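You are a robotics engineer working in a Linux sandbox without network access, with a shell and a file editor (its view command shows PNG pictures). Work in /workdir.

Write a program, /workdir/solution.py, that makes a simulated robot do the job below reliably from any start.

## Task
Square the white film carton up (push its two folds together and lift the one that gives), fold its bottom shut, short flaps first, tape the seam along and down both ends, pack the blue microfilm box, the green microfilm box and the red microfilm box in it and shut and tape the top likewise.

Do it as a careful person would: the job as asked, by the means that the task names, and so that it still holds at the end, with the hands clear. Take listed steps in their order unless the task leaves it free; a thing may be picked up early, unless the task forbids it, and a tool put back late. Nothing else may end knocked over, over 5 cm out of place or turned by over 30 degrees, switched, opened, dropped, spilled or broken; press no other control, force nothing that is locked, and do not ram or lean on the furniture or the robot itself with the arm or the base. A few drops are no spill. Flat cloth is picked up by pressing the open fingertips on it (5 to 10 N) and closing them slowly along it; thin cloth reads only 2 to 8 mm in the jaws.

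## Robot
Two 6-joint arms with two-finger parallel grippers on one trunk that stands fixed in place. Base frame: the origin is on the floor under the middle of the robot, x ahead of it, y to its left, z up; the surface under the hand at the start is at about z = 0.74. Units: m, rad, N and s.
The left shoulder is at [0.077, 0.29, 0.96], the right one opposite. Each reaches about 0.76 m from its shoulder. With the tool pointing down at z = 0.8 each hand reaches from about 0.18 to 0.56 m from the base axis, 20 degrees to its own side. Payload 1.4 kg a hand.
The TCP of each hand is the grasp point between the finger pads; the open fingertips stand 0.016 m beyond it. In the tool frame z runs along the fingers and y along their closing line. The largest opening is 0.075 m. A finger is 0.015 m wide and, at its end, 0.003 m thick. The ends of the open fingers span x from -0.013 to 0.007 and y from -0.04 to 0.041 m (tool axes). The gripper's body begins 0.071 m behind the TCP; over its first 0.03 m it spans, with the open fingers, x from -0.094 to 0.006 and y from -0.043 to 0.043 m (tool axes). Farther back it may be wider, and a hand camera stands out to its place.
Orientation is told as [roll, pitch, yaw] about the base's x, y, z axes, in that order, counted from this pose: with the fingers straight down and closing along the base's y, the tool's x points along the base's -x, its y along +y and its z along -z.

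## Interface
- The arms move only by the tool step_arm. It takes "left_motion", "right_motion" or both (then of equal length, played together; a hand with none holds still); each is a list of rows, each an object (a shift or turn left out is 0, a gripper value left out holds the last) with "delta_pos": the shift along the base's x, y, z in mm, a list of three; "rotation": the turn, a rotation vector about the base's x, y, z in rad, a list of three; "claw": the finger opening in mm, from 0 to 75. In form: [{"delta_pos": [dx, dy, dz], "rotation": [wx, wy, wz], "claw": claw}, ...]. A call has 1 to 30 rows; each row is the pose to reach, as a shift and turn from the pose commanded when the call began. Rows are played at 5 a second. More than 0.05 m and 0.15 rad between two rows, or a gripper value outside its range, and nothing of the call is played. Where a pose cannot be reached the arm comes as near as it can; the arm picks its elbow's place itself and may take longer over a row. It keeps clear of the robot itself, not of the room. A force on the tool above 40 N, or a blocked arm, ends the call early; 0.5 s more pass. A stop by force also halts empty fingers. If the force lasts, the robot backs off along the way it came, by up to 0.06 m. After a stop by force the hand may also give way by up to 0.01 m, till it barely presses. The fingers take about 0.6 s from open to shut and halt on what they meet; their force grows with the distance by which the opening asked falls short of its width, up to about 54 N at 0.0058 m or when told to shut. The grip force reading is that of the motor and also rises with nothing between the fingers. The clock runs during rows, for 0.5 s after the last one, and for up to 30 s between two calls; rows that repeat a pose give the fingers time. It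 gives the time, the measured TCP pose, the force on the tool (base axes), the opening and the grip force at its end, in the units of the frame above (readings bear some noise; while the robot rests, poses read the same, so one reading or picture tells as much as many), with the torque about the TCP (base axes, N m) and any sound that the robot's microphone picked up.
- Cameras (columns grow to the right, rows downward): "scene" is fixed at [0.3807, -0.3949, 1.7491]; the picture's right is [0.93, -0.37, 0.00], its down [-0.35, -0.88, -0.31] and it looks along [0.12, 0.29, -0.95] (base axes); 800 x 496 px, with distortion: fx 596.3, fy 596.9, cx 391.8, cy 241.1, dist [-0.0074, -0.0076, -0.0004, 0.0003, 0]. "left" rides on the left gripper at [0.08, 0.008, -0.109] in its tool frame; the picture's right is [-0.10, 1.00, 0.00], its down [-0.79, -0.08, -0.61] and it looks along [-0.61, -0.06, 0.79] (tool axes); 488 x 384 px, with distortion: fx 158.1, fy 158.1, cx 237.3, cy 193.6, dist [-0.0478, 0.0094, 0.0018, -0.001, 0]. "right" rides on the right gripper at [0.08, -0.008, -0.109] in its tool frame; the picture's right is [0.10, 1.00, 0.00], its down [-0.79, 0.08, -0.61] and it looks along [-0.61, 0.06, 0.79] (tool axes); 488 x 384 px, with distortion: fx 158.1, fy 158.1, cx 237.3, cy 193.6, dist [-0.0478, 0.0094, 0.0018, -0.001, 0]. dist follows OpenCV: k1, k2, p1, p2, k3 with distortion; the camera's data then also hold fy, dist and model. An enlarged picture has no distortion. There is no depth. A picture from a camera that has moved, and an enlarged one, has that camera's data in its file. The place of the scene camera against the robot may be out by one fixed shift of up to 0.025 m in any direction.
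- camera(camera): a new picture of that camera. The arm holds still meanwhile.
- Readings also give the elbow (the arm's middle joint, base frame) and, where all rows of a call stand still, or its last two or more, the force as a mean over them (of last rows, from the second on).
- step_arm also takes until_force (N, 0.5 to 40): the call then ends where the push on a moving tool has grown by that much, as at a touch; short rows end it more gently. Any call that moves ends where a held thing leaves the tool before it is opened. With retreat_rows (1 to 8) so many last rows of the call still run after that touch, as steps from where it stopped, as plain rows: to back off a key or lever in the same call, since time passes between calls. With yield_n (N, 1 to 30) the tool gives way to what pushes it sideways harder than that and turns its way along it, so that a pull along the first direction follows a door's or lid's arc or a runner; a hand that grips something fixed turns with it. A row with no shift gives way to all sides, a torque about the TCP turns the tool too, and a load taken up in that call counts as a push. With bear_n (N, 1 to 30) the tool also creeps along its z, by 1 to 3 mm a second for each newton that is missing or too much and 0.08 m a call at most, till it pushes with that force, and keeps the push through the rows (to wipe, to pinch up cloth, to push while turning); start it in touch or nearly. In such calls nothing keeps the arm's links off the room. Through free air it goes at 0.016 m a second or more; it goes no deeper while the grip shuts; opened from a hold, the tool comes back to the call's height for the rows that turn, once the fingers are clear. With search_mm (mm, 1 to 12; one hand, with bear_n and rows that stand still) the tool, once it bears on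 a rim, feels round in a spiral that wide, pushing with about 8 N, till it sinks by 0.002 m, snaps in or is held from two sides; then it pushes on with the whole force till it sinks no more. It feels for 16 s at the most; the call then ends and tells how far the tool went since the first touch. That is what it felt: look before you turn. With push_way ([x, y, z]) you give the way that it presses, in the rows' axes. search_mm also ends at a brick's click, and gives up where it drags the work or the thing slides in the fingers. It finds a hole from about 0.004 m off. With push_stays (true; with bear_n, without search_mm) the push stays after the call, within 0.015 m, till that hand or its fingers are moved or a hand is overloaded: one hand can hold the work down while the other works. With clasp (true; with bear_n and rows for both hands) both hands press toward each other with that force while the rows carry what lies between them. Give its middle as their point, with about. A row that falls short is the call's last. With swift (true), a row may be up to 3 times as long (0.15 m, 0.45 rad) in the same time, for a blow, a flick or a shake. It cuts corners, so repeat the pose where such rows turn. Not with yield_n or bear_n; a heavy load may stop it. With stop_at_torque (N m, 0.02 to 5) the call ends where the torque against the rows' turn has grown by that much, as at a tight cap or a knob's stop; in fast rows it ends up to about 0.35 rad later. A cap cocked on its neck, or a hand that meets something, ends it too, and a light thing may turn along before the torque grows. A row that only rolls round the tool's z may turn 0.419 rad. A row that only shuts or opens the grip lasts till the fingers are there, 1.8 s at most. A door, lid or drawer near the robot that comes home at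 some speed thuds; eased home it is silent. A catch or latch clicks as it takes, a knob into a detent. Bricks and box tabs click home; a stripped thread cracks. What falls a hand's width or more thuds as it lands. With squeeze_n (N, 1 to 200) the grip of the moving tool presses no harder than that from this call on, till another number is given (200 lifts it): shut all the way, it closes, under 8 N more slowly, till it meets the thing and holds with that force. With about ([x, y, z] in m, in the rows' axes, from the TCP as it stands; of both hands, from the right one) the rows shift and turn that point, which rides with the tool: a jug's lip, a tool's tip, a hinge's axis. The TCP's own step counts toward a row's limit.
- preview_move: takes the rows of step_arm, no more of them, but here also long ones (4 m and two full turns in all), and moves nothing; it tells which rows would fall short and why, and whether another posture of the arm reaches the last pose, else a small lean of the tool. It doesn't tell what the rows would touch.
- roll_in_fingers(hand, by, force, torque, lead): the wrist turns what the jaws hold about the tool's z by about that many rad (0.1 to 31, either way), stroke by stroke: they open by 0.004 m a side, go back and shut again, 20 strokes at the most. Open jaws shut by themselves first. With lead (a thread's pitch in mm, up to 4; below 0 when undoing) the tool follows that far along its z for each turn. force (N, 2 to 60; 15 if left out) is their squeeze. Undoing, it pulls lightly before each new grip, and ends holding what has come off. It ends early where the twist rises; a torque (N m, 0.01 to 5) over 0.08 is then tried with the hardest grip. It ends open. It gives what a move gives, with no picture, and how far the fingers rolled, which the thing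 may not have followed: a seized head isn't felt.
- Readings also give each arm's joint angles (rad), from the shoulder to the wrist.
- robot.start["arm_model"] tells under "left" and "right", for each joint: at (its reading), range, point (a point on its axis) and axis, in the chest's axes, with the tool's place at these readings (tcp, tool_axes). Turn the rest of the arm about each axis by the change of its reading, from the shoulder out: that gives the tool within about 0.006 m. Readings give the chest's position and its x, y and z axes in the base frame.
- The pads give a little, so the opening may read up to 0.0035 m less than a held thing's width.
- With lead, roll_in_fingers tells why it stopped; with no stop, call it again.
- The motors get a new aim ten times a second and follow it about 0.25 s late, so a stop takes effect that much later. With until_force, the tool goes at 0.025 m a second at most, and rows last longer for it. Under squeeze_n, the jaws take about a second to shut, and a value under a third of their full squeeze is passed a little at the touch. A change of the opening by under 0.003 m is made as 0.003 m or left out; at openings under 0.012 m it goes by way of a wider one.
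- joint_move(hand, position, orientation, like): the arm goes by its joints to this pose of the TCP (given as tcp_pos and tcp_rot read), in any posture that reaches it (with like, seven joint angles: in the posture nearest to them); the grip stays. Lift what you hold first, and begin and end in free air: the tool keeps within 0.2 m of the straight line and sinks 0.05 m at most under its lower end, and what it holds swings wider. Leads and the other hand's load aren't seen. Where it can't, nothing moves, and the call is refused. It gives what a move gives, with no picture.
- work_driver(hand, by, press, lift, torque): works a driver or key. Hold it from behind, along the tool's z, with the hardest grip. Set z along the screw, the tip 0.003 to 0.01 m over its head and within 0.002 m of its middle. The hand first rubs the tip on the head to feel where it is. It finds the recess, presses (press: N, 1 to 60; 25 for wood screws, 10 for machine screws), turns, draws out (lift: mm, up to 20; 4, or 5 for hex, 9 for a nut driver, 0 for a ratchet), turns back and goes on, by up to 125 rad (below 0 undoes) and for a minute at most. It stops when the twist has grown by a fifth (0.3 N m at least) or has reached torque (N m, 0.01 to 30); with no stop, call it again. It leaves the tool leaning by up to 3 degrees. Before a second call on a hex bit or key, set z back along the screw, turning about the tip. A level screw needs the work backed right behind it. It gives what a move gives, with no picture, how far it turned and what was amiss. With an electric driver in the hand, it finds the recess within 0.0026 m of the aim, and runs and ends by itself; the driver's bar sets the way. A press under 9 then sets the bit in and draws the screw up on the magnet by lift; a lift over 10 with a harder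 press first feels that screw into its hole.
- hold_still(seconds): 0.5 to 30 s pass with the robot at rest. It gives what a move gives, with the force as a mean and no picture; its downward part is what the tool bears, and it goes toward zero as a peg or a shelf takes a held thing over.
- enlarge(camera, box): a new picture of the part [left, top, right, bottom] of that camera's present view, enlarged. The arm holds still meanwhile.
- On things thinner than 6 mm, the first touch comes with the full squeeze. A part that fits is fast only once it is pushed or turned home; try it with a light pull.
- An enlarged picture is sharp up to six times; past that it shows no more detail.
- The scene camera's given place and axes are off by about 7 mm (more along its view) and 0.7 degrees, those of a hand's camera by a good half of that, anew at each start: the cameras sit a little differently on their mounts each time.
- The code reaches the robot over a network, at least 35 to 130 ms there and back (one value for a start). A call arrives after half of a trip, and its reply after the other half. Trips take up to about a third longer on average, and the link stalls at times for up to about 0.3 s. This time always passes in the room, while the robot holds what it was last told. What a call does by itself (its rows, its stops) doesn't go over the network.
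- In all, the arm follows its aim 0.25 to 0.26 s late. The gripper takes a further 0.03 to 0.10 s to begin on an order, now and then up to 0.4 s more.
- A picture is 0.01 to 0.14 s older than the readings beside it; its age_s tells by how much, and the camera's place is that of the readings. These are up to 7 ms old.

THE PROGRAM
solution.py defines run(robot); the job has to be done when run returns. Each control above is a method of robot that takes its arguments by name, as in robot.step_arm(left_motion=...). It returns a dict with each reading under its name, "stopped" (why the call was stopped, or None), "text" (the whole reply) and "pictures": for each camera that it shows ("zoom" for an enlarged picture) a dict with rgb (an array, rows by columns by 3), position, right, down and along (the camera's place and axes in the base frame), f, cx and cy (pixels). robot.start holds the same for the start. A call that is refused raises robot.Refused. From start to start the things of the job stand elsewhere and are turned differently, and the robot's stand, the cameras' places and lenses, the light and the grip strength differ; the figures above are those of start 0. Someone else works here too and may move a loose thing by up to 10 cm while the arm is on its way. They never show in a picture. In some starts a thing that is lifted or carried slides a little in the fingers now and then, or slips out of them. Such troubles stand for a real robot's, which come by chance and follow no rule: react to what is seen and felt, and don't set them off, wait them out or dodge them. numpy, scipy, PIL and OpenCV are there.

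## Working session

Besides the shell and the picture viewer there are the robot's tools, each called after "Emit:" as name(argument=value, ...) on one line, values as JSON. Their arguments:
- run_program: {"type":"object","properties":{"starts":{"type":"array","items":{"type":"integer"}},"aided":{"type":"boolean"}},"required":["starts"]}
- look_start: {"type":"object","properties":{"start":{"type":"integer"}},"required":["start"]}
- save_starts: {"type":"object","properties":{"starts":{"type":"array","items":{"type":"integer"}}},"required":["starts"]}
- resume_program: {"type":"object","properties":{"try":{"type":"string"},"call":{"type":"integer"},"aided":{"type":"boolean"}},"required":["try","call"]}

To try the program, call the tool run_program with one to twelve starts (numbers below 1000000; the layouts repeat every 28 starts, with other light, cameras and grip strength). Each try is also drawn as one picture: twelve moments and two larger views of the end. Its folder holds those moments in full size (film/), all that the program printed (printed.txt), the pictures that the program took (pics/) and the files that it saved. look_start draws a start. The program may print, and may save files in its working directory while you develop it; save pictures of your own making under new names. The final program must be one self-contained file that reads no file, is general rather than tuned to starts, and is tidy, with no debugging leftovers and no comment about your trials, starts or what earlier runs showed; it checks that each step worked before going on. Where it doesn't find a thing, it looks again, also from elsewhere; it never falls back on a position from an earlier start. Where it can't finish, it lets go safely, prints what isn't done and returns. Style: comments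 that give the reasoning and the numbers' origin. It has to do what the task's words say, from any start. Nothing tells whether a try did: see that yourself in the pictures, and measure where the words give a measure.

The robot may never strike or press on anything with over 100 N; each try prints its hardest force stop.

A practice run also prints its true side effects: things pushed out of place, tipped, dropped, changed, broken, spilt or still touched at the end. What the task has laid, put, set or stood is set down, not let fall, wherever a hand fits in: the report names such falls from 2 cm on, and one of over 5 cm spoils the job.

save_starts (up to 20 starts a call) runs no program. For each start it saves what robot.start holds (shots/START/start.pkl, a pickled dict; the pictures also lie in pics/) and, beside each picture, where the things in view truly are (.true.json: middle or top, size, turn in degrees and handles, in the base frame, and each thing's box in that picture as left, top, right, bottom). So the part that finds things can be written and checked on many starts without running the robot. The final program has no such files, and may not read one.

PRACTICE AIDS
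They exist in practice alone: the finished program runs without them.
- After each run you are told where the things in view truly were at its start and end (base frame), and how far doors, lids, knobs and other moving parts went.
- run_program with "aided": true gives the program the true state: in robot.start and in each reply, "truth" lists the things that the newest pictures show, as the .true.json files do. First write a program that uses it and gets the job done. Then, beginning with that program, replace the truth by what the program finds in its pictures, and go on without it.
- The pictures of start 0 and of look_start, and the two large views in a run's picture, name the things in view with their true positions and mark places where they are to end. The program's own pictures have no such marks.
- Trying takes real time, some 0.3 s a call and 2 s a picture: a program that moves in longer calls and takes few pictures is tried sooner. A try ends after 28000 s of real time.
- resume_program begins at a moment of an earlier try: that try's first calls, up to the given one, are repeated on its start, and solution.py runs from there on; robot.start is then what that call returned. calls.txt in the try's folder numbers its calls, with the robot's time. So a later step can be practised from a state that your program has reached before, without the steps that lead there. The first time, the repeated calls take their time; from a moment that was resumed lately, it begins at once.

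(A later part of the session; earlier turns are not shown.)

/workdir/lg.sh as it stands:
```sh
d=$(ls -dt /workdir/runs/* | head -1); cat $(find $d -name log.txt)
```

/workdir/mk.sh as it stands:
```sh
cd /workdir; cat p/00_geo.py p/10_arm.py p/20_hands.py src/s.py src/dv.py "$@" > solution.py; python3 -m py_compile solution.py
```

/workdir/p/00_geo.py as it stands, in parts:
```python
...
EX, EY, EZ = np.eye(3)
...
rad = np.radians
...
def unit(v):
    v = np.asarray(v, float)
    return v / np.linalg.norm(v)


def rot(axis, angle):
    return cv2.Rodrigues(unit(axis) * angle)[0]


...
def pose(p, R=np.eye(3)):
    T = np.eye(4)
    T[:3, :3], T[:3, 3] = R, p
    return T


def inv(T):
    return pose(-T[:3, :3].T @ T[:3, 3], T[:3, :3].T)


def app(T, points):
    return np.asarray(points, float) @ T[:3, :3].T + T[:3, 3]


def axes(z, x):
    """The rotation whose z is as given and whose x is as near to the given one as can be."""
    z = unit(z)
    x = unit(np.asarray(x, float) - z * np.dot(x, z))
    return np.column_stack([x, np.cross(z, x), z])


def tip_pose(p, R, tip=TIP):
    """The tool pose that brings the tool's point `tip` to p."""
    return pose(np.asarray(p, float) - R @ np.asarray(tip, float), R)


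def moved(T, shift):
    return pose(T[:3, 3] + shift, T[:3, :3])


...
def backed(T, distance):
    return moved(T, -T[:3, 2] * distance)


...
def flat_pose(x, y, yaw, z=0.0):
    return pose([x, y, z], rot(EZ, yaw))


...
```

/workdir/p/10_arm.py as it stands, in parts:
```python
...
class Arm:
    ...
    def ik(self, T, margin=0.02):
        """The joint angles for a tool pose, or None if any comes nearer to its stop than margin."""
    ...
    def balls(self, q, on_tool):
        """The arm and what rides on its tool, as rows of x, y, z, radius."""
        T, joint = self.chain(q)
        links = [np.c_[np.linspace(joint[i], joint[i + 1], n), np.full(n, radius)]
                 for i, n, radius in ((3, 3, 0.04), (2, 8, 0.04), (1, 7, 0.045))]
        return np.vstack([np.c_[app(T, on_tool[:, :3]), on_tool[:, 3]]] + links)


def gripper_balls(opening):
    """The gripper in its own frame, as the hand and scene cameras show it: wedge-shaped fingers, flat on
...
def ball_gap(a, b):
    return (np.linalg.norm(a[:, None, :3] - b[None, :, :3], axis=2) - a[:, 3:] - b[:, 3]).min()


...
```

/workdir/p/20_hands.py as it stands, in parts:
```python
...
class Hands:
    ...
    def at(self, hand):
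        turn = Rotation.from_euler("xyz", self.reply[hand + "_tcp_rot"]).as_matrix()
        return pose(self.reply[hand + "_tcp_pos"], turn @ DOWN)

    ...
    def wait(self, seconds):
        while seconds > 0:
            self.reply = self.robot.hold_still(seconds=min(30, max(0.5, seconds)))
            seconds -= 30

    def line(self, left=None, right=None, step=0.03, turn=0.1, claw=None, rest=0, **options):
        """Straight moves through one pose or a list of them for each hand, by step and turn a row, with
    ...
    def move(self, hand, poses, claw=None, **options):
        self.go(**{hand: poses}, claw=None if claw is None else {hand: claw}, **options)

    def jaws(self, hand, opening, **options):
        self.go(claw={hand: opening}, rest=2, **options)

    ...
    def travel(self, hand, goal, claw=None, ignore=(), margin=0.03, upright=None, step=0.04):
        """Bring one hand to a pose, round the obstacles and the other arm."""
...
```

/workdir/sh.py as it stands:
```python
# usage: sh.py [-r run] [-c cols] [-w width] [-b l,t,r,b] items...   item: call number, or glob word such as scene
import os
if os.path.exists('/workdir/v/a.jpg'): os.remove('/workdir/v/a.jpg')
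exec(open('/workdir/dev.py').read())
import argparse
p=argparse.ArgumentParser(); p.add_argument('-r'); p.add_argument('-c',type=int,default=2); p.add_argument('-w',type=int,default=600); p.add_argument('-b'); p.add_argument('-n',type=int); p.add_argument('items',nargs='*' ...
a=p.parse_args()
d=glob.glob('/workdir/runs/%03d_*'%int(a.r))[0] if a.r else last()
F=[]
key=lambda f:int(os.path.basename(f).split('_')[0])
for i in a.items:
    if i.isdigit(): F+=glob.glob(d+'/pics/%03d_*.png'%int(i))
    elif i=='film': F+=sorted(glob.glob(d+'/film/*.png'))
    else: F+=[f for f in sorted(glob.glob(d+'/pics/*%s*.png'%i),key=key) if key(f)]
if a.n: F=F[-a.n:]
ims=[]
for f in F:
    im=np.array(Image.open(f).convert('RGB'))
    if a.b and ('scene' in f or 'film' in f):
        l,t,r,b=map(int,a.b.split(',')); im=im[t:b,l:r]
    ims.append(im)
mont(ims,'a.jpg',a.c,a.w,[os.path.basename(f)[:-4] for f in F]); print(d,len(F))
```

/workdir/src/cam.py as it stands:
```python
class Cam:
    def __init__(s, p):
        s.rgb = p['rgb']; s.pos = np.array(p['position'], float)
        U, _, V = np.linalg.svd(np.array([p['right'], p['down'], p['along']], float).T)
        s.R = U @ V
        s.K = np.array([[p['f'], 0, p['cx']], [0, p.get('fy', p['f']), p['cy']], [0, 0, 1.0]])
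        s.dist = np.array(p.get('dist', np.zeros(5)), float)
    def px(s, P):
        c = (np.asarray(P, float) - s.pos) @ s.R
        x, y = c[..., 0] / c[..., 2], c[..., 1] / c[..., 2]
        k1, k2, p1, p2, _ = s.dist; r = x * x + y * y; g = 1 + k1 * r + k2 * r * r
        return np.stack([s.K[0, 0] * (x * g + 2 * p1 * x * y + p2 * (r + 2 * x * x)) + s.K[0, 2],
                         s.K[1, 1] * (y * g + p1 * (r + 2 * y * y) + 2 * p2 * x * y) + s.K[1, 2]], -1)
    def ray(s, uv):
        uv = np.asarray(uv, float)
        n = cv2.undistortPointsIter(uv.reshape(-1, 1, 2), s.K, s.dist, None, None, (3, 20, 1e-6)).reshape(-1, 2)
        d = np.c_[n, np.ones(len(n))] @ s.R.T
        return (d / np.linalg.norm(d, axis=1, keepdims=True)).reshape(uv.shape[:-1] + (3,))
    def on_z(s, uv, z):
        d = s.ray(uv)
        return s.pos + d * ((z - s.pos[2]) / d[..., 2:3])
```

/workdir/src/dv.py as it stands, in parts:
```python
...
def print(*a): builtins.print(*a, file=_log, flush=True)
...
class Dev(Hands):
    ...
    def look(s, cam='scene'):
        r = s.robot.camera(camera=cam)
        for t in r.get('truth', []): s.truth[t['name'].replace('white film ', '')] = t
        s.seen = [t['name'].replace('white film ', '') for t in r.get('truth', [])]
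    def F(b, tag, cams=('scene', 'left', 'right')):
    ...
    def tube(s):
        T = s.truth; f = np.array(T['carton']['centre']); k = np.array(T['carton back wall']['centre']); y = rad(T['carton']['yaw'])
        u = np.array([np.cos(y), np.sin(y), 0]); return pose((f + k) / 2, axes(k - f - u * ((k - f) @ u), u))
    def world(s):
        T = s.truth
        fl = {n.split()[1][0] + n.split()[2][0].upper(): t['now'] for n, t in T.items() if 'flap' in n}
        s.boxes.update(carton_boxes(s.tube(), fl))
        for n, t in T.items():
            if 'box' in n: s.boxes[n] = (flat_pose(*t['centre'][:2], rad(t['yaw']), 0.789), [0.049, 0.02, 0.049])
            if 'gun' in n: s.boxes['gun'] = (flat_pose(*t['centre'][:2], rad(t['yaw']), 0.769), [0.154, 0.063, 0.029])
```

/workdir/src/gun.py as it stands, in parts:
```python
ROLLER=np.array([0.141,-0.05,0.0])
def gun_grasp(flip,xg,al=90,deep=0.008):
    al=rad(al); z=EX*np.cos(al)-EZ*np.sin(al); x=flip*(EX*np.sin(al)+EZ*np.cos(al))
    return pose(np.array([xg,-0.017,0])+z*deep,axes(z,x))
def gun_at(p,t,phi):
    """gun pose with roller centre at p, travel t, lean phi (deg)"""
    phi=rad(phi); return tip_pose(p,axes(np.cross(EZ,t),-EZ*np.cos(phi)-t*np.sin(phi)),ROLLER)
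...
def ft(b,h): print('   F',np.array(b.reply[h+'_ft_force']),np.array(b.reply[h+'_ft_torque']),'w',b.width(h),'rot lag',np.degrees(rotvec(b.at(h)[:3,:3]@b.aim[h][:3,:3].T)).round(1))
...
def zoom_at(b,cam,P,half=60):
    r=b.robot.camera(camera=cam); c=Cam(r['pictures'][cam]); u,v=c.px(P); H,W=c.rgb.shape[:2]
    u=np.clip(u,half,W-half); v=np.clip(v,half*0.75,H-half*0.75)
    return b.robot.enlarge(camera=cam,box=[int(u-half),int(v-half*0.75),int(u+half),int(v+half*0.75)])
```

Emit:
resume_program(try="029_start27", call=35, aided=true)

```text
start 27: the program ran to its end; ended at 71 s after 28 calls; force stops 0; side effects: film tape gun is still touched; picture: runs/031_start27/film.png
truly, at the start (base frame, m): white film carton middle [0.47, -0.134, 0.742], turned -98.0 degrees; blue microfilm box middle [0.436, 0.24, 0.789], turned 102.0 degrees; white film carton inside top [0.419, -0.126, 0.828], turned -98.0 degrees; green microfilm box middle [0.547, 0.079, 0.789], turned 19.0 degrees; red microfilm box middle [0.672, 0.229, 0.789], turned 69.0 degrees; white film carton left bottom flap middle [0.379, -0.085, 0.749], turned to 0.0 degrees (shut 90.0, open 0.0); white film carton front bottom flap middle [0.37, -0.12, 0.742], turned to 0.0 degrees (shut 90.0, open 0.0); white film carton back bottom flap middle [0.346, -0.288, 0.752], turned to 0.0 degrees (shut 90.0, open 0.0); white film carton left wall middle [0.475, -0.099, 0.749], turned to 2.0 degrees (shut 90.0, open 0.0); white film carton back wall middle [0.447, -0.302, 0.752], turned to 178.0 degrees (shut 90.0, open 0.0); white film carton left top flap middle [0.572, -0.112, 0.749], turned to 0.0 degrees (shut 90.0, open 0.0); white film carton front top flap middle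 [0.571, -0.148, 0.742], turned to 0.0 degrees (shut 90.0, open 0.0); white film carton back top flap middle [0.547, -0.316, 0.752], turned to 0.0 degrees (shut 90.0, open 0.0)
truly, at the end (base frame, m): white film carton middle [0.47, -0.134, 0.742], turned -98.0 degrees; blue microfilm box middle [0.436, 0.24, 0.789], turned 102.0 degrees; white film carton inside top [0.419, -0.126, 0.828], turned -98.0 degrees; green microfilm box middle [0.547, 0.079, 0.789], turned 19.0 degrees; red microfilm box middle [0.672, 0.229, 0.789], turned 69.0 degrees; red tape gun middle [0.475, -0.245, 0.959], turned -105.0 degrees; white film carton left bottom flap middle [0.379, -0.085, 0.749], turned to 0.0 degrees (shut 90.0, open 0.0); white film carton front bottom flap middle [0.37, -0.12, 0.742], turned to -0.0 degrees (shut 90.0, open 0.0); white film carton left wall middle [0.475, -0.099, 0.749], turned to 2.0 degrees (shut 90.0, open 0.0); white film carton back wall middle [0.447, -0.302, 0.752], turned to 178.0 degrees (shut 90.0, open 0.0); white film carton back top flap middle [0.547, -0.316, 0.752], turned to 0.0 degrees (shut 90.0, open 0.0); white film carton front top flap middle [0.571, -0.147, 0.742], turned to 0.0 degrees (shut 90.0, open 0.0); white film carton left top flap middle [0.572, -0.112, 0.749], turned to 0.0 degrees (shut 90.0, open 0.0); white film carton back bottom flap middle [0.346, -0.288, 0.752], turned to 0.0 degrees (shut 90.0, open 0.0); white film carton right bottom flap middle [0.345, -0.323, 0.745], turned to 0.0 degrees (shut 90.0, open 0.0); leaflet middle [0.872, -0.11, 0.873], turned -87.0 degrees
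truly, parts that move: white film carton left bottom flap turns from 90 (shut) to 0 (open) degrees: 0 at the start, 0 to 0 on the way, 0 at the end; white film carton front bottom flap turns from 90 (shut) to 0 (open) degrees: 0 at the start, 0 to 0 on the way, -0 at the end; white film carton back bottom flap turns from 90 (shut) to 0 (open) degrees: 0 at the start, 0 to 0 on the way, 0 at the end; white film carton left wall turns from 90 (shut) to 0 (open) degrees: 2 at the start, 2 to 2 on the way, 2 at the end; white film carton back wall turns from 90 (shut) to 0 (open) degrees: 178 at the start, 178 to 178 on the way, 178 at the end; white film carton left top flap turns from 90 (shut) to 0 (open) degrees: 0 at the start, 0 to 0 on the way, 0 at the end; white film carton front top flap turns from 90 (shut) to 0 (open) degrees: 0 at the start, 0 to 0 on the way, 0 at the end; white film carton back top flap turns from 90 (shut) to 0 (open) degrees: 0 at the start, 0 to 0 on the way, 0 at the end
```

```bash
cd /workdir; sh lg.sh; python3 sh.py -c 4 -w 400 zoom; tail -3 $(ls -dt runs/* | head -1)/calls.txt
```

```text
press gun [0.488, -0.37, 0.912] y-72 t94 C [0.47, -0.134, 0.746] y-98 t2 t=52.6 [ 3. -2.  3.] [ 2.  0. 12.]
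   F [-1.2 -1.4  4.9] [0.15 0.25 0.03] w 0.022 rot lag [ 0.6 -2.8 -0. ]
   roller [ 0.492 -0.358  0.762]
moved gun [0.488, -0.335, 0.913] y-74 t94 C [0.47, -0.134, 0.746] y-98 t2 t=55.5 [ 3. -2.  3.] [ 2. -3. 13.]
   F [-1.  -1.5  1.5] [-0.1   0.    0.07] w 0.022 rot lag [-0.4 -3.1 -0.6]
   roller [ 0.492 -0.324  0.763]
lean 0 gun [0.488, -0.371, 0.904] y23 t94 C [0.47, -0.134, 0.746] y-98 t2 t=59.0 [ 3. -2.  2.] [ 3. -2. 12.]
   F [-1.   0.1  2.4] [0.11 0.01 0.01] w 0.022 rot lag [ 0.2 -2.3 -0.9]
   roller [ 0.491 -0.321  0.762]
moved gun [0.488, -0.332, 0.905] y22 t94 C [0.47, -0.134, 0.746] y-98 t2 t=62.0 [ 3. -2.  2.] [ 2. -2. 13.]
   F [ 0.9 -1.1  1.1] [0.17 0.09 0.07] w 0.022 rot lag [ 0.8 -2.9 -0.8]
   roller [ 0.492 -0.279  0.764]
moved gun [0.489, -0.266, 0.914] y-62 t95 C [0.47, -0.134, 0.742] y-98 t0 t=66.3 [ 3. -2.  2.] [ 2. -1. 15.]
   F [-0.6 -1.3  4.9] [0.06 0.03 0.06] w 0.022 rot lag [ 1.1 -3.3 -0.2]
   roller [ 0.494 -0.237  0.765]
up gun [0.475, -0.245, 0.959] y-105 t87 C [0.47, -0.134, 0.742] y-98 t0 t=71.0 [ 3. -2.  2.] [ -5.   0. -18.]
   F [ 0.9 -0.2 -6.4] [ 0.16 -0.13  0.05] w 0.022 rot lag [-0.7  3.9  0.1]
   roller [ 0.462 -0.222  0.813]
/workdir/runs/031_start27 7
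61 71.2 s enlarge
62 71.2 s camera
63 71.3 s enlarge
```

View /workdir/v/a.jpg

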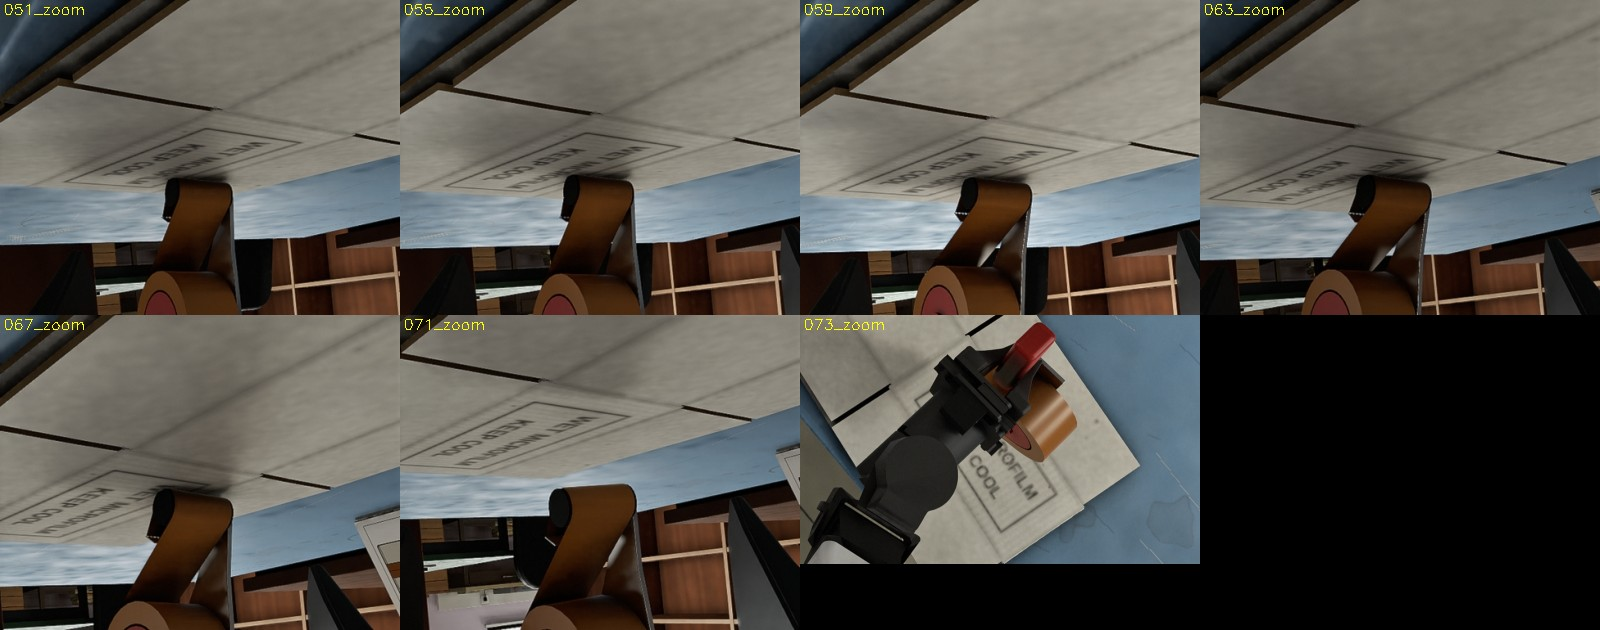

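```bash
cd /workdir; cat > e17.py <<'E'
def run(robot):
    b=Dev(robot); h='right'; G=gun_grasp(1,-0.05)
    b.aim[h]=gun_at(np.array([0.5,-0.33,0.82]),EY,15)@G
    b.travel('left',pose([0.3,0.05,0.88],axes([0.45,-0.6,-0.55],[0,0,-1])),0.075)
    def rp(): return app(b.at(h)@inv(G),ROLLER)
    def st(tag):
        b.F(tag,('scene',)); ft(b,h); print('   roller',rp()); zoom_at(b,'left',rp(),50)
    def go(x,y,z,phi,tilt=0,step=0.005):
        T=gun_at(np.array([x,y,z]),EY,phi)@G; T[:3,:3]=rot(EY,rad(tilt))@T[:3,:3]
        b.line(right=T,step=step,turn=0.04,rest=3)
    go(0.5,-0.36,0.81,25,0,0.02)
    go(0.5,-0.36,0.74,25,4); go(0.5,-0.36,0.715,25,10); b.wait(2); st('press')
    go(0.5,-0.32,0.715,25,10); st('moved')
    go(0.5,-0.30,0.73,45,6); st('45')
    go(0.5,-0.26,0.73,45,6); st('moved')
    go(0.5,-0.24,0.83,20); st('up')
    go(0.5,-0.55,0.83,0,0,0.02); go(0.5,-0.55,0.72,0,5); st('table'); go(0.5,-0.5,0.72,0,5); st('moved'); go(0.5,-0.48,0.83,0)
    go(0.5,-0.1,0.9,0,0,0.03)
    zoom_at(b,'scene',[0.5,-0.4,0.755],130)
E
sh mk.sh src/cam.py src/gun.py e17.py
```

```text
(no output)
```

Emit:
resume_program(try="029_start27", call=35, aided=true)

```text
start 27: the program ran to its end; ended at 100 s after 38 calls; force stops 0; side effects: film tape gun is still touched; picture: runs/032_start27/film.png
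truly, at the start (base frame, m): white film carton middle [0.47, -0.134, 0.742], turned -98.0 degrees; blue microfilm box middle [0.436, 0.24, 0.789], turned 102.0 degrees; white film carton inside top [0.419, -0.126, 0.828], turned -98.0 degrees; green microfilm box middle [0.547, 0.079, 0.789], turned 19.0 degrees; red microfilm box middle [0.672, 0.229, 0.789], turned 69.0 degrees; white film carton left bottom flap middle [0.379, -0.085, 0.749], turned to 0.0 degrees (shut 90.0, open 0.0); white film carton front bottom flap middle [0.37, -0.12, 0.742], turned to 0.0 degrees (shut 90.0, open 0.0); white film carton back bottom flap middle [0.346, -0.288, 0.752], turned to 0.0 degrees (shut 90.0, open 0.0); white film carton left wall middle [0.475, -0.099, 0.749], turned to 2.0 degrees (shut 90.0, open 0.0); white film carton back wall middle [0.447, -0.302, 0.752], turned to 178.0 degrees (shut 90.0, open 0.0); white film carton left top flap middle [0.572, -0.112, 0.749], turned to 0.0 degrees (shut 90.0, open 0.0); white film carton front top flap middle [0.571, -0.148, 0.742], turned to 0.0 degrees (shut 90.0, open 0.0); white film carton back top flap middle [0.547, -0.316, 0.752], turned to 0.0 degrees (shut 90.0, open 0.0)
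truly, at the end (base frame, m): white film carton middle [0.47, -0.134, 0.742], turned -98.0 degrees; blue microfilm box middle [0.436, 0.24, 0.789], turned 102.0 degrees; white film carton inside top [0.419, -0.126, 0.828], turned -98.0 degrees; green microfilm box middle [0.547, 0.079, 0.789], turned 19.0 degrees; red microfilm box middle [0.672, 0.229, 0.789], turned 69.0 degrees; red tape gun middle [0.496, -0.15, 1.027], turned -168.0 degrees; white film carton left bottom flap middle [0.379, -0.085, 0.749], turned to 0.0 degrees (shut 90.0, open 0.0); white film carton front bottom flap middle [0.37, -0.12, 0.742], turned to -0.0 degrees (shut 90.0, open 0.0); white film carton left wall middle [0.475, -0.099, 0.749], turned to 2.0 degrees (shut 90.0, open 0.0); white film carton left top flap middle [0.572, -0.112, 0.749], turned to 0.0 degrees (shut 90.0, open 0.0); white film carton front top flap middle [0.571, -0.148, 0.742], turned to 0.0 degrees (shut 90.0, open 0.0); white film carton back wall middle [0.447, -0.302, 0.752], turned to 178.0 degrees (shut 90.0, open 0.0); white film carton back bottom flap middle [0.346, -0.288, 0.752], turned to 0.0 degrees (shut 90.0, open 0.0); white film carton back top flap middle [0.547, -0.316, 0.751], turned to 0.3 degrees (shut 90.0, open 0.0); white film carton right bottom flap middle [0.345, -0.323, 0.745], turned to -0.0 degrees (shut 90.0, open 0.0); leaflet middle [0.872, -0.11, 0.873], turned -87.0 degrees
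truly, parts that move: white film carton left bottom flap turns from 90 (shut) to 0 (open) degrees: 0 at the start, 0 to 0 on the way, 0 at the end; white film carton front bottom flap turns from 90 (shut) to 0 (open) degrees: 0 at the start, 0 to 0 on the way, -0 at the end; white film carton back bottom flap turns from 90 (shut) to 0 (open) degrees: 0 at the start, 0 to 0 on the way, 0 at the end; white film carton left wall turns from 90 (shut) to 0 (open) degrees: 2 at the start, 2 to 2 on the way, 2 at the end; white film carton back wall turns from 90 (shut) to 0 (open) degrees: 178 at the start, 178 to 178 on the way, 178 at the end; white film carton left top flap turns from 90 (shut) to 0 (open) degrees: 0 at the start, 0 to 0 on the way, 0 at the end; white film carton front top flap turns from 90 (shut) to 0 (open) degrees: 0 at the start, 0 to 0 on the way, 0 at the end; white film carton back top flap turns from 90 (shut) to 0 (open) degrees: 0 at the start, 0 to 0.4 on the way, 0.3 at the end
```

```bash
cd /workdir; sh lg.sh; python3 sh.py -c 4 -w 400 zoom; tail -3 $(ls -dt runs/* | head -1)/calls.txt
```

```text
press gun [0.516, -0.346, 0.911] y-86 t91 C [0.47, -0.134, 0.746] y-98 t2 t=57.9 [ 2. -1.  3.] [11. -2. 42.]
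   F [-1.2  0.9  9.4] [-0.38  0.31 -0.07] w 0.022 rot lag [-2.5 -9.4  0.4]
   roller [ 0.509 -0.37   0.759]
moved gun [0.514, -0.315, 0.911] y-89 t90 C [0.47, -0.134, 0.746] y-98 t2 t=60.8 [ 2. -1.  3.] [10. -6. 40.]
   F [-1.  -2.1  8.8] [-0.78 -0.06  0.04] w 0.022 rot lag [-4.2 -8.8 -0.8]
   roller [ 0.505 -0.339  0.759]
45 gun [0.508, -0.242, 0.891] y-90 t88 C [0.47, -0.134, 0.746] y-98 t2 t=65.5 [ 2. -1.  3.] [ 4. -5. 20.]
   F [-0.4 -2.1  6.2] [-0.99 -0.17  0.06] w 0.022 rot lag [-5.  -3.4 -0.5]
   roller [ 0.496 -0.318  0.761]
moved gun [0.506, -0.205, 0.891] y-91 t87 C [0.47, -0.134, 0.746] y-98 t2 t=68.4 [ 2. -1.  3.] [ 2. -8. 19.]
   F [-1.5 -2.5  7.7] [-1.11 -0.15 -0.01] w 0.022 rot lag [-5.8 -2.8 -1. ]
   roller [ 0.491 -0.283  0.761]
up gun [0.496, -0.235, 0.961] y-95 t87 C [0.47, -0.134, 0.742] y-98 t0 t=76.1 [ 2. -1.  3.] [ -4.   1. -19.]
   F [-0.2  0.9 -6. ] [ 0.17 -0.08  0.02] w 0.022 rot lag [-0.3  3.7 -0. ]
   roller [ 0.484 -0.24   0.812]
table gun [0.507, -0.595, 0.89] y91 t90 C [0.47, -0.134, 0.742] y-98 t0 t=86.8 [ 2. -1.  3.] [ 5. -0. 26.]
   F [-0.6  0.5 13.3] [0.89 0.53 0.03] w 0.022 rot lag [-0.  -4.6  0.3]
   roller [ 0.503 -0.55   0.746]
moved gun [0.507, -0.556, 0.893] y87 t90 C [0.47, -0.134, 0.742] y-98 t0 t=90.3 [ 2. -1.  3.] [ 6. -7. 28.]
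   F [ 1.4 -2.6  7.4] [0.35 0.26 0.06] w 0.022 rot lag [-2.7 -5.6 -0.9]
   roller [ 0.508 -0.515  0.747]
/workdir/runs/032_start27 8
71 100.0 s step_arm
72 100.0 s camera
73 100.0 s enlarge
```

View /workdir/v/a.jpg

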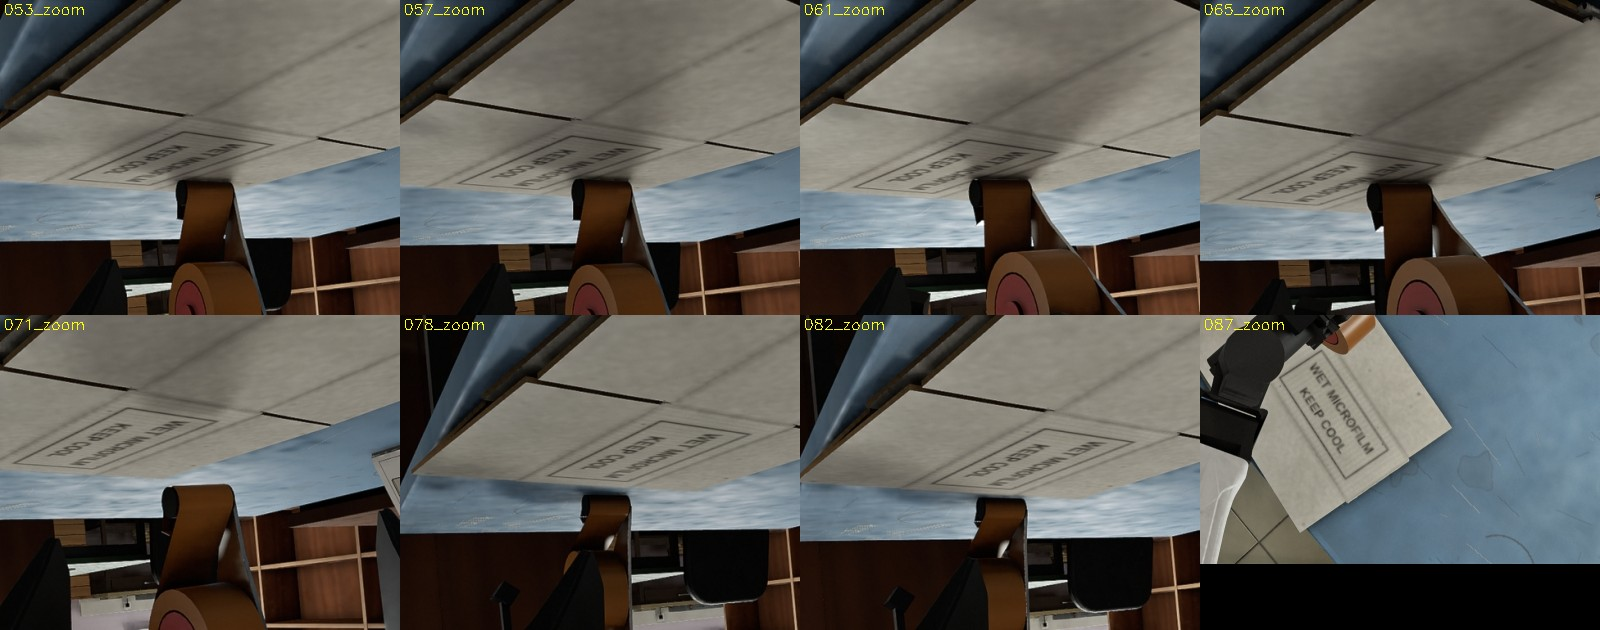

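```bash
cd /workdir
cat > src/cl.py <<'E'
def work_frame(b):
    """top middle of the standing carton: x across away from robot, y along the seam to the left"""
    b.look(); C=b.tube(); y=-C[:3,0] if C[1,0]<0 else C[:3,0]; y=unit([y[0],y[1],0])
    return pose(C[:3,3]+EZ*0.058,np.column_stack([np.cross(y,EZ),y,EZ]))
def presser(h,x=-0.035,y=-0.068,e=49.5):
    e=rad(e); return tip_pose([x,y,h],axes([0,-np.cos(e),-np.sin(e)],[0,0,1]),(-0.006,0,0.016))
def far_grip(th,back=0,tilt=55,r=0.06,y=-0.095,flip=1):
    th=rad(th); g=rad(tilt); d=EZ*np.cos(th)-EX*np.sin(th); n=EX*np.cos(th)+EZ*np.sin(th)
    return backed(pose(EX*0.085+n*0.00175+d*r+EY*y,axes(-d*np.cos(g)+EY*np.sin(g),flip*d)),back)
def near_push(th,y=0.0,lean=30,r=0.07,w=0.07,dz=0):
    th=rad(th); g=rad(lean); d=EZ*np.cos(th)+EX*np.sin(th); n=-EX*np.cos(th)+EZ*np.sin(th)
    R=axes([0,-np.sin(g),-np.cos(g)],[0,1,0])
    return tip_pose(-EX*0.085+n*0.0035+d*r+EY*y+EX*w/2+EZ*dz,R)
E
cat > /tmp/t.py <<'E'
exec(open('/workdir/dev.py').read()); exec(open('/workdir/src/cl.py').read())
def show(n,h,Ts): print(n,*[None if q is None else np.degrees(q).round().astype(int) for q in [A[h].ik(W@T) for T in Ts]])
for z in (0.941,0.86):
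  W=flat_pose(0.407,-0.081,0,z)
  show('press','left',[presser(h) for h in (0.1,0.05,0)])
  for flip in (1,-1):
    for tilt in (45,55,65): show('far %d %d'%(flip,tilt),'right',[far_grip(0,0.05,tilt,flip=flip)]+[far_grip(t,0,tilt,flip=flip) for t in (0,45,70,85)])
  for lean in (20,30,45): show('near %d'%lean,'left',[near_push(t,0,lean) for t in (-15,0,45,90)])
E
python3 /tmp/t.py
```

```text
press None None None
far 1 45 None [-3 39 66 79 45 85] [ -4   9 124   6  42  85] [ -5  11 144 -44  41  87] [ -5  24 150 -79  40  89]
far 1 55 None [-5 41 69 77 35 81] [ -6  15 120   7  31  82] [ -7  17 138 -42  29  85] [ -7  28 143 -75  28  89]
far 1 65 None [-6 44 70 78 26 76] [ -7  22 114  12  21  76] [ -7  23 131 -37  18  82] [ -8  32 135 -70  17  88]
far -1 45 None [  5  38  53  84  45 -83] [  7  -6 129   7  51 -83] [  9  -5 156 -44  54 -86] [  9  17 164 -87  54 -89]
far -1 55 None [  2  38  58  82  35 -87] [  2  -2 128   6  37 -87] [  3   0 154 -45  38 -88] [  3  19 161 -85  38 -90]
far -1 65 None [ -1  39  61  83  25 -93] [ -2   3 126   9  24 -93] [ -2   5 149 -43  23 -91] [ -2  21 156 -82  23 -90]
near 20 None None None None
near 30 [ 50  31  57  68  71 -36] [ 48  35  49  72  71 -38] [ 44  50  28  81  69 -42] [ 42  50  40  70  68 -44]
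near 45 [ 46  18  82  44  60 -35] [ 44  21  77  47  59 -36] [ 39  31  66  50  57 -41] [ 38  35  70  43  56 -43]
press None None None
far 1 45 [-8 43 70 75 46 79] [-3 42 79 62 45 85] [ -4  20 131 -13  42  85] [ -5  32 146 -67  41  87] None
far 1 55 [-10  47  70  77  36  72] [-5 46 79 62 35 81] [ -6  27 126 -11  31  82] [ -7  36 139 -62  29  85] None
far 1 65 [-12  54  68  82  27  64] [-6 50 78 64 26 76] [ -7  34 119  -5  21  76] [ -7  40 132 -54  18  82] [ -8  51 132 -86  17  88]
far -1 45 [  0  38  64  78  45 -90] [  5  37  73  65  45 -83] [  7   5 140 -15  51 -83] [  9  23 160 -76  54 -86] None
far -1 55 [ -4  40  66  80  35 -96] [  2  38  76  64  35 -87] [  2   9 138 -15  37 -87] [  3  26 157 -74  38 -88] None
far -1 65 [  -7   44   65   85   26 -106] [ -1  40  76  66  25 -93] [ -2  14 135 -12  24 -93] [ -2  28 152 -69  23 -91] None
near 20 [ 53  38  63  64  78 -36] [ 51  41  56  67  78 -37] [ 46  54  38  74  76 -42] [ 44  58  40  67  76 -44]
near 30 [ 50  29  79  48  71 -36] [ 48  32  74  51  71 -38] [ 44  42  61  55  69 -42] [ 42  48  62  49  68 -44]
near 45 [ 46  19  99  26  60 -35] [ 44  22  94  29  59 -36] [ 39  32  83  32  57 -41] [ 38  39  83  27  56 -43]
```

```bash
cd /workdir; cat > src/cl.py <<'E'
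def work_frame(b):
    """top middle of the standing carton: x across away from robot, y along the seam to the left"""
    b.look(); C=b.tube(); y=-C[:3,0] if C[1,0]<0 else C[:3,0]; y=unit([y[0],y[1],0])
    return pose(C[:3,3]+EZ*0.058,np.column_stack([np.cross(y,EZ),y,EZ]))
def presser(h,x=-0.035,y=0.068,e=49.5,s=-1):
    e=rad(e); return tip_pose([x,-s*y,h],axes([0,-s*np.cos(e),-np.sin(e)],[0,0,1]),(-0.006,0,0.016))
def far_grip(th,back=0,tilt=55,r=0.06,y=0.095,flip=1,s=1):
    th=rad(th); g=rad(tilt); d=EZ*np.cos(th)-EX*np.sin(th); n=EX*np.cos(th)+EZ*np.sin(th)
    return backed(pose(EX*0.085+n*0.00175+d*r+EY*y*s,axes(-d*np.cos(g)-s*EY*np.sin(g),flip*d)),back)
def near_push(th,y=0.0,lean=30,r=0.07,w=0.07,dz=0,s=-1):
    th=rad(th); g=rad(lean); d=EZ*np.cos(th)+EX*np.sin(th); n=-EX*np.cos(th)+EZ*np.sin(th)
    R=axes([0,-s*np.sin(g),-np.cos(g)],[0,s,0])
    return tip_pose(-EX*0.085+n*0.0035+d*r+EY*y+EX*w/2+EZ*dz,R)
E
cat > /tmp/t.py <<'E'
exec(open('/workdir/dev.py').read()); exec(open('/workdir/src/cl.py').read())
def show(n,h,Ts): print(n,*[None if q is None else np.degrees(q).round().astype(int) for q in [A[h].ik(W@T) for T in Ts]])
for z in (0.941,0.86):
  W=flat_pose(0.407,-0.081,0,z)
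  show('press','right',[presser(h) for h in (0.1,0.05,0)])
  for flip in (1,-1):
    for tilt in (55,65,80): show('far %d %d'%(flip,tilt),'left',[far_grip(0,0.05,tilt,flip=flip)]+[far_grip(t,0,tilt,flip=flip) for t in (0,45,70,85)])
  for lean in (10,30): show('near %d'%lean,'right',[near_push(t,0,lean) for t in (-15,0,45,90)])
E
python3 /tmp/t.py
```

```text
press None None None
far 1 55 [ 11  35  73  57  36 109] [ 16  36  78  45  38 117] [ 20  18 121 -17  51 108] [ 21  23 135 -53  55  99] [ 22  31 138 -75  57  92]
far 1 65 [  9  34  82  44  27 111] None [ 18  24 119 -25  39 110] [ 19  28 129 -55  43  99] [ 19  35 131 -73  44  92]
far 1 80 None None None [ 16  38 119 -59  26 103] [ 17  41 120 -69  26  93]
far -1 55 [ 17  37  53  67  39 -62] [ 22  38  59  55  41 -55] [ 30   7 122 -12  60 -66] [ 35  12 142 -52  68 -78] [ 36  25 147 -80  71 -87]
far -1 65 [ 14  32  68  52  28 -59] [ 20  33  72  38  31 -50] [ 26  10 125 -20  47 -65] [ 29  15 142 -56  54 -78] [ 30  27 146 -80  55 -87]
far -1 80 [ 11  28  90  16  14 -43] [ 17  29  92   0  19 -30] [ 21  17 126 -38  29 -58] [ 23  22 137 -63  32 -76] [ 23  30 140 -79  33 -86]
near 10 [ 40  19  71  83  82 -50] [ 38  23  65  86  82 -51] None [ 32  36  60  78  82 -57]
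near 30 [ 31   7  89  68  65 -55] [ 29  11  84  70  64 -57] [ 26  21  74  71  63 -61] [ 24  25  79  62  63 -62]
press None None None
far 1 55 [ 11  39  85  41  36 109] [ 16  42  87  29  38 117] [ 20  31 126 -35  51 108] [ 21  41 135 -72  55  99] None
far 1 65 [  9  41  91  29  27 111] None [ 18  38 122 -42  39 110] [ 19  45 128 -71  43  99] None
far 1 80 None None None [ 16  53 117 -72  26 103] [ 17  57 116 -81  26  93]
far -1 55 [ 17  36  74  47  39 -62] [ 22  39  76  37  41 -55] [ 30  18 131 -31  60 -66] [ 35  32 144 -74  68 -78] None
far -1 65 [ 14  34  84  35  28 -59] [ 20  37  86  22  31 -50] [ 26  22 132 -40  47 -65] [ 29  35 143 -78  54 -78] None
far -1 80 [ 11  34  99   0  14 -43] [ 17  37 100 -16  19 -30] [ 21  31 130 -56  29 -58] [ 23  41 137 -82  32 -76] None
near 10 [ 40  18  92  64  82 -50] [ 38  21  87  66  82 -51] [ 34  31  76  67  82 -56] [ 32  37  78  60  82 -57]
near 30 [ 31   7 107  49  65 -55] [ 29  10 102  52  64 -57] [ 26  21  92  52  63 -61] [ 24  28  93  45  63 -62]
```

```bash
cd /workdir; python3 - <<'E'
s=open('src/cl.py').read()
a=s.index('def presser'); b=s.index('def far_grip')
s=s[:a]+'''def presser(h,x=-0.012,y=0.062,e=49.5,s=-1,gam=18):
    e=rad(e); g=rad(gam); return tip_pose([x,-s*y,h],axes([np.sin(g)*np.cos(e),-s*np.cos(g)*np.cos(e),-np.sin(e)],[0,0,1]),(-0.006,0,0.016))
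'''+s[b:]
open('src/cl.py','w').write(s)
E
cat > /tmp/t.py <<'E'
exec(open('/workdir/dev.py').read()); exec(open('/workdir/src/cl.py').read())
def show(n,h,Ts): print(n,*[None if q is None else np.degrees(q).round().astype(int) for q in [A[h].ik(W@T) for T in Ts]])
for z in (0.941,0.86):
  W=flat_pose(0.407,-0.081,0,z)
  for g in (10,18,25): show('press','right',[presser(h,gam=g) for h in (0.12,0.07,0)])
W=flat_pose(0.407,-0.081,0,0.941)
P=W@presser(-0.003); bp=A['right'].balls(A['right'].ik(P),gripper_balls(0))
for th in (0,30,45,60):
    T=W@far_grip(th,flip=-1,tilt=60); print(th,ball_gap(bp,A['left'].balls(A['left'].ik(T),gripper_balls(0))))
E
python3 /tmp/t.py
```

```text
press None None None
press None None None
press None None None
press None None None
press None None None
press None None NoneTraceback (most recent call last):
  File "/tmp/t.py", line 7, in <module>
    P=W@presser(-0.003); bp=A['right'].balls(A['right'].ik(P),gripper_balls(0))
                            ~~~~~~~~~~~~~~~~^^^^^^^^^^^^^^^^^^^^^^^^^^^^^^^^^^^
  File "<string>", line 71, in balls
  File "<string>", line 31, in chain
TypeError: unsupported operand type(s) for -: 'NoneType' and 'float'
```

```bash
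cd /workdir; cat > /tmp/t.py <<'E'
exec(open('/workdir/dev.py').read()); exec(open('/workdir/src/cl.py').read())
def show(n,h,Ts): print(n,*[None if q is None else np.degrees(q).round().astype(int) for q in [A[h].ik(W@T,-1) for T in Ts]])
for z in (0.941,0.86):
  W=flat_pose(0.407,-0.081,0,z)
  for g in (-20,0,10,25): show('press %d'%g,'right',[presser(h,gam=g) for h in (0.12,0.07,0)])
print(W@presser(0,gam=0)); print(A['right'].wrist)
E
python3 /tmp/t.py
```

```text
press -20 [20 34 53 92 49 90] [20 32 69 79 49 90] [20 33 83 64 49 90]
press 0 [ 22  15  82  66  53 118] [ 22  15  94  54  53 118] [ 22  18 106  39  53 118]
press 10 [ 24   8  92  55  57 131] [ 24   8 103  44  57 131] [ 24  12 115  28  57 131]
press 25 [ 28  -1 102  45  67 151] [ 28   0 113  33  67 151] [ 28   4 125  17  67 151]
press -20 [20 32 76 72 49 90] [20 34 84 62 49 90] [20 39 92 48 49 90]
press 0 [ 22  16 100  47  53 118] [ 22  19 107  36  53 118] [ 22  26 115  22  53 118]
press 10 [ 24   9 109  37  57 131] [ 24  13 116  26  57 131] [ 24  21 123  10  57 131]
press 25 [ 28   1 118  26  67 151] [ 28   5 126  14  67 151] [ 28  16 134  -4  67 151]
[[ 0.     1.     0.     0.395]
 [ 0.76   0.     0.649 -0.025]
 [ 0.649  0.    -0.76   0.876]
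 [ 0.     0.     0.     1.   ]]
[-0.044 -0.    -0.166]
```

```bash
cd /workdir; sed -i 's/def presser(h,x=-0.012,y=0.062,e=49.5,s=-1,gam=18)/def presser(h,x=-0.052,y=0.066,e=49.5,s=-1,gam=-8)/' src/cl.py; cat > e18.py <<'E'
def run(robot):
    b=Dev(robot); b.F('start'); b.world(); W=work_frame(b); print(W)
    b.go(left=moved(b.aim['left'],[0,0.05,0.05]),right=moved(b.aim['right'],[0,-0.05,0.05]))
    b.travel('left',W@far_grip(0,0.07,65,flip=-1),0.03,margin=0.02)
    b.travel('right',W@presser(0.075),0,margin=0.015); b.F('above')
    b.move('right',W@presser(-0.004),step=0.01,rest=2); b.F('pressed')
    b.line(left=W@far_grip(0,0,60,flip=-1),step=0.01); b.jaws('left',0); b.F('gripped')
    cur=0
    for th in (15,30,45,55):
        ok=b.line(left=[W@far_grip(t,0,60,flip=-1) for t in np.linspace(cur,th,4)[1:]],turn=0.06); cur=th; b.F('F %d'%th)
        if not ok: break
E
sh mk.sh src/cam.py src/gun.py src/cl.py e18.py
```

```text
(no output)
```

Emit:
resume_program(try="026_start27", call=74, aided=true)

```text
start 27: the program crashed; ended at 127 s after 5 calls; force stops 0; side effects: none; picture: runs/033_start27/film.png
truly, at the start (base frame, m): white film carton middle [0.47, -0.134, 0.742], turned -98.0 degrees; blue microfilm box middle [0.436, 0.24, 0.789], turned 102.0 degrees; white film carton inside top [0.419, -0.126, 0.828], turned -98.0 degrees; green microfilm box middle [0.547, 0.079, 0.789], turned 19.0 degrees; red microfilm box middle [0.672, 0.229, 0.789], turned 69.0 degrees; white film carton left bottom flap middle [0.379, -0.085, 0.749], turned to 0.0 degrees (shut 90.0, open 0.0); white film carton front bottom flap middle [0.37, -0.12, 0.742], turned to 0.0 degrees (shut 90.0, open 0.0); white film carton back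 bottom flap middle [0.346, -0.288, 0.752], turned to 0.0 degrees (shut 90.0, open 0.0); white film carton left wall middle [0.475, -0.099, 0.749], turned to 2.0 degrees (shut 90.0, open 0.0); white film carton back wall middle [0.447, -0.302, 0.752], turned to 178.0 degrees (shut 90.0, open 0.0); white film carton left top flap middle [0.572, -0.112, 0.749], turned to 0.0 degrees (shut 90.0, open 0.0); white film carton front top flap middle [0.571, -0.148, 0.742], turned to 0.0 degrees (shut 90.0, open 0.0); white film carton back top flap middle [0.547, -0.316, 0.752], turned to 0.0 degrees (shut 90.0, open 0.0)
truly, at the end (base frame, m): white film carton middle [0.32, -0.08, 0.884], turned -91.0 degrees; blue microfilm box middle [0.436, 0.24, 0.789], turned 102.0 degrees; white film carton inside top [0.407, -0.081, 0.936], turned -91.0 degrees; green microfilm box middle [0.544, 0.102, 0.789], turned -2.0 degrees; red microfilm box middle [0.672, 0.229, 0.789], turned 69.0 degrees; white film carton right bottom flap middle [0.407, -0.17, 0.962], turned to 56.6 degrees (shut 90.0, open 0.0); white film carton left bottom flap middle [0.407, 0.002, 0.962], turned to 56.3 degrees (shut 90.0, open 0.0); white film carton right wall middle [0.405, -0.206, 0.884], turned to 87.8 degrees (shut 90.0, open 0.0); white film carton left wall middle [0.409, 0.038, 0.884], turned to 87.8 degrees (shut 90.0, open 0.0); white film carton back bottom flap middle [0.494, -0.089, 0.985], turned to -1.2 degrees (shut 90.0, open 0.0); white film carton front bottom flap middle [0.319, -0.08, 0.985], turned to -1.5 degrees (shut 90.0, open 0.0); white film carton back wall middle [0.494, -0.089, 0.884], turned to 92.2 degrees (shut 90.0, open 0.0); white film carton right top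 flap middle [0.405, -0.206, 0.787], turned to 0.0 degrees (shut 90.0, open 0.0); white film carton left top flap middle [0.409, 0.038, 0.787], turned to -0.0 degrees (shut 90.0, open 0.0); white film carton back top flap middle [0.493, -0.089, 0.783], turned to 0.7 degrees (shut 90.0, open 0.0); white film carton front top flap middle [0.321, -0.08, 0.783], turned to 0.9 degrees (shut 90.0, open 0.0)
truly, parts that move: white film carton left bottom flap turns from 90 (shut) to 0 (open) degrees: 0 at the start, 0 to 56.3 on the way, 56.3 at the end; white film carton front bottom flap turns from 90 (shut) to 0 (open) degrees: 0 at the start, -1.5 to 0 on the way, -1.5 at the end; white film carton back bottom flap turns from 90 (shut) to 0 (open) degrees: 0 at the start, -1.2 to 0 on the way, -1.2 at the end; white film carton left wall turns from 90 (shut) to 0 (open) degrees: 2 at the start, 2 to 87.8 on the way, 87.8 at the end; white film carton back wall turns from 90 (shut) to 0 (open) degrees: 178 at the start, 92.2 to 178 on the way, 92.2 at the end; white film carton left top flap turns from 90 (shut) to 0 (open) degrees: 0 at the start, 0 to 0 on the way, -0 at the end; white film carton front top flap turns from 90 (shut) to 0 (open) degrees: 0 at the start, 0 to 0.9 on the way, 0.9 at the end; white film carton back top flap turns from 90 (shut) to 0 (open) degrees: 0 at the start, 0 to 0.7 on the way, 0.7 at the end
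Traceback (most recent call last):
  File "solution.py", line 469, in run
    b.go(left=moved(b.aim['left'],[0,0.05,0.05]),right=moved(b.aim['right'],[0,-0.05,0.05]))
    ~~~~^^^^^^^^^^^^^^^^^^^^^^^^^^^^^^^^^^^^^^^^^^^^^^^^^^^^^^^^^^^^^^^^^^^^^^^^^^^^^^^^^^^^
  File "solution.py", line 311, in go
    raise Failed("a move was cut short: " + (self.reply["stopped"] or "out of reach"))
<run_path>.Failed: a move was cut short: out of reach
```

```bash
cd /workdir; sh lg.sh; python3 sh.py -c 4 -w 400 -b 250,80,650,400 scene; tail -3 $(ls -dt runs/* | head -1)/calls.txt
```

```text
start leb=56.3 lew=87.8 rib=56.6 C [0.32, -0.08, 0.884] y-91 t90 t=126.0 [0. 0. 0.] [0. 0. 0.]
[[ 1.     0.017  0.     0.407]
 [-0.017  1.     0.    -0.084]
 [ 0.     0.     1.     0.942]
 [ 0.     0.     0.     1.   ]]
STOP None [' as far as the arm can: row 2 (row 2: joint 4 at its end (1 is at the shoulder); short by 0.014 m and 0.0 rad)']
/workdir/runs/033_start27 2
77 126.2 s camera
78 126.2 s camera
79 127.4 s step_arm
```

View /workdir/v/a.jpg

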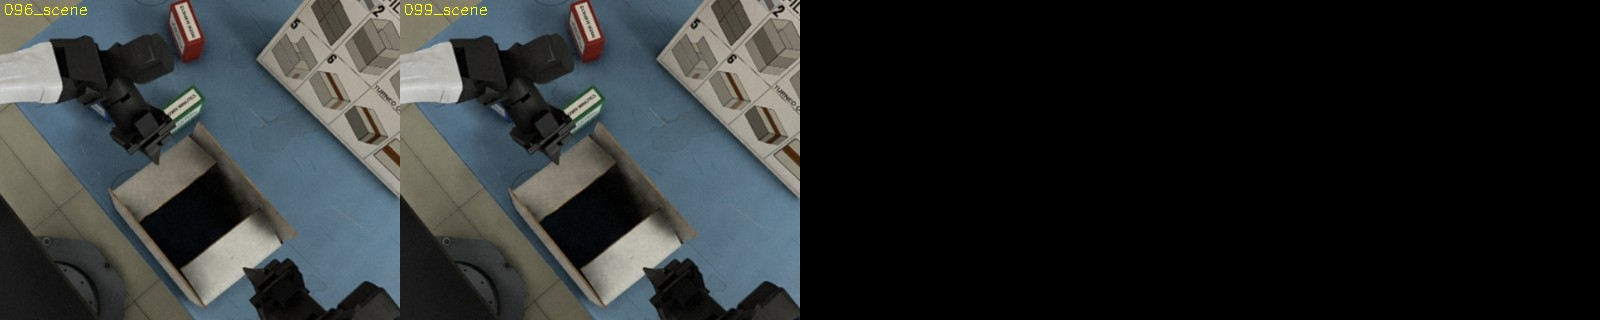

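```bash
cd /workdir; sed -i "/b.go(left=moved(b.aim\['left'\],\[0,0.05,0.05\])/d" e18.py; sh mk.sh src/cam.py src/gun.py src/cl.py e18.py; ls runs/033_start27 runs/033_start27/* | head -40; head -c 600 runs/033_start27/calls.txt
```

```text
runs/033_start27/calls.txt
runs/033_start27/film.png
runs/033_start27/log.txt
runs/033_start27/printed.txt
runs/033_start27/solution.py

runs/033_start27:
calls.txt
film
film.png
log.txt
pics
printed.txt
solution.py

runs/033_start27/film:
00_124s.png
01_124s.png
02_126s.png
03_126s.png
04_126s.png
05_126s.png
06_126s.png
07_126s.png
08_126s.png
09_126s.png
10_127s.png
11_127s.png

runs/033_start27/pics:
096_scene.json
096_scene.png
097_left.json
097_left.png
098_right.json
098_right.png
099_scene.json
099_scene.png
1 3.2 s step_arm
2 3.2 s camera
3 7.4 s step_arm
4 8.8 s step_arm
5 11.4 s step_arm
6 14.1 s step_arm
7 16.3 s step_arm
8 17.8 s step_arm
9 17.9 s camera
10 17.9 s camera
11 19.9 s step_arm
12 22.3 s step_arm
13 22.3 s camera
14 27.7 s step_arm
15 53.3 s hold_still
16 53.3 s camera
17 56.3 s step_arm
18 57.2 s step_arm
19 57.3 s camera
20 58.3 s step_arm
21 59.2 s step_arm
22 59.2 s camera
23 59.3 s camera
24 63.6 s step_arm
25 64.8 s step_arm
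26 70.2 s step_arm
27 71.2 s step_arm
28 72.8 s step_arm
29 72.8 s camera
30 74.1 s step_arm
31 75.4 s step_arm
32 75.5 s camera
33 77.5 s step_arm
34 7
```

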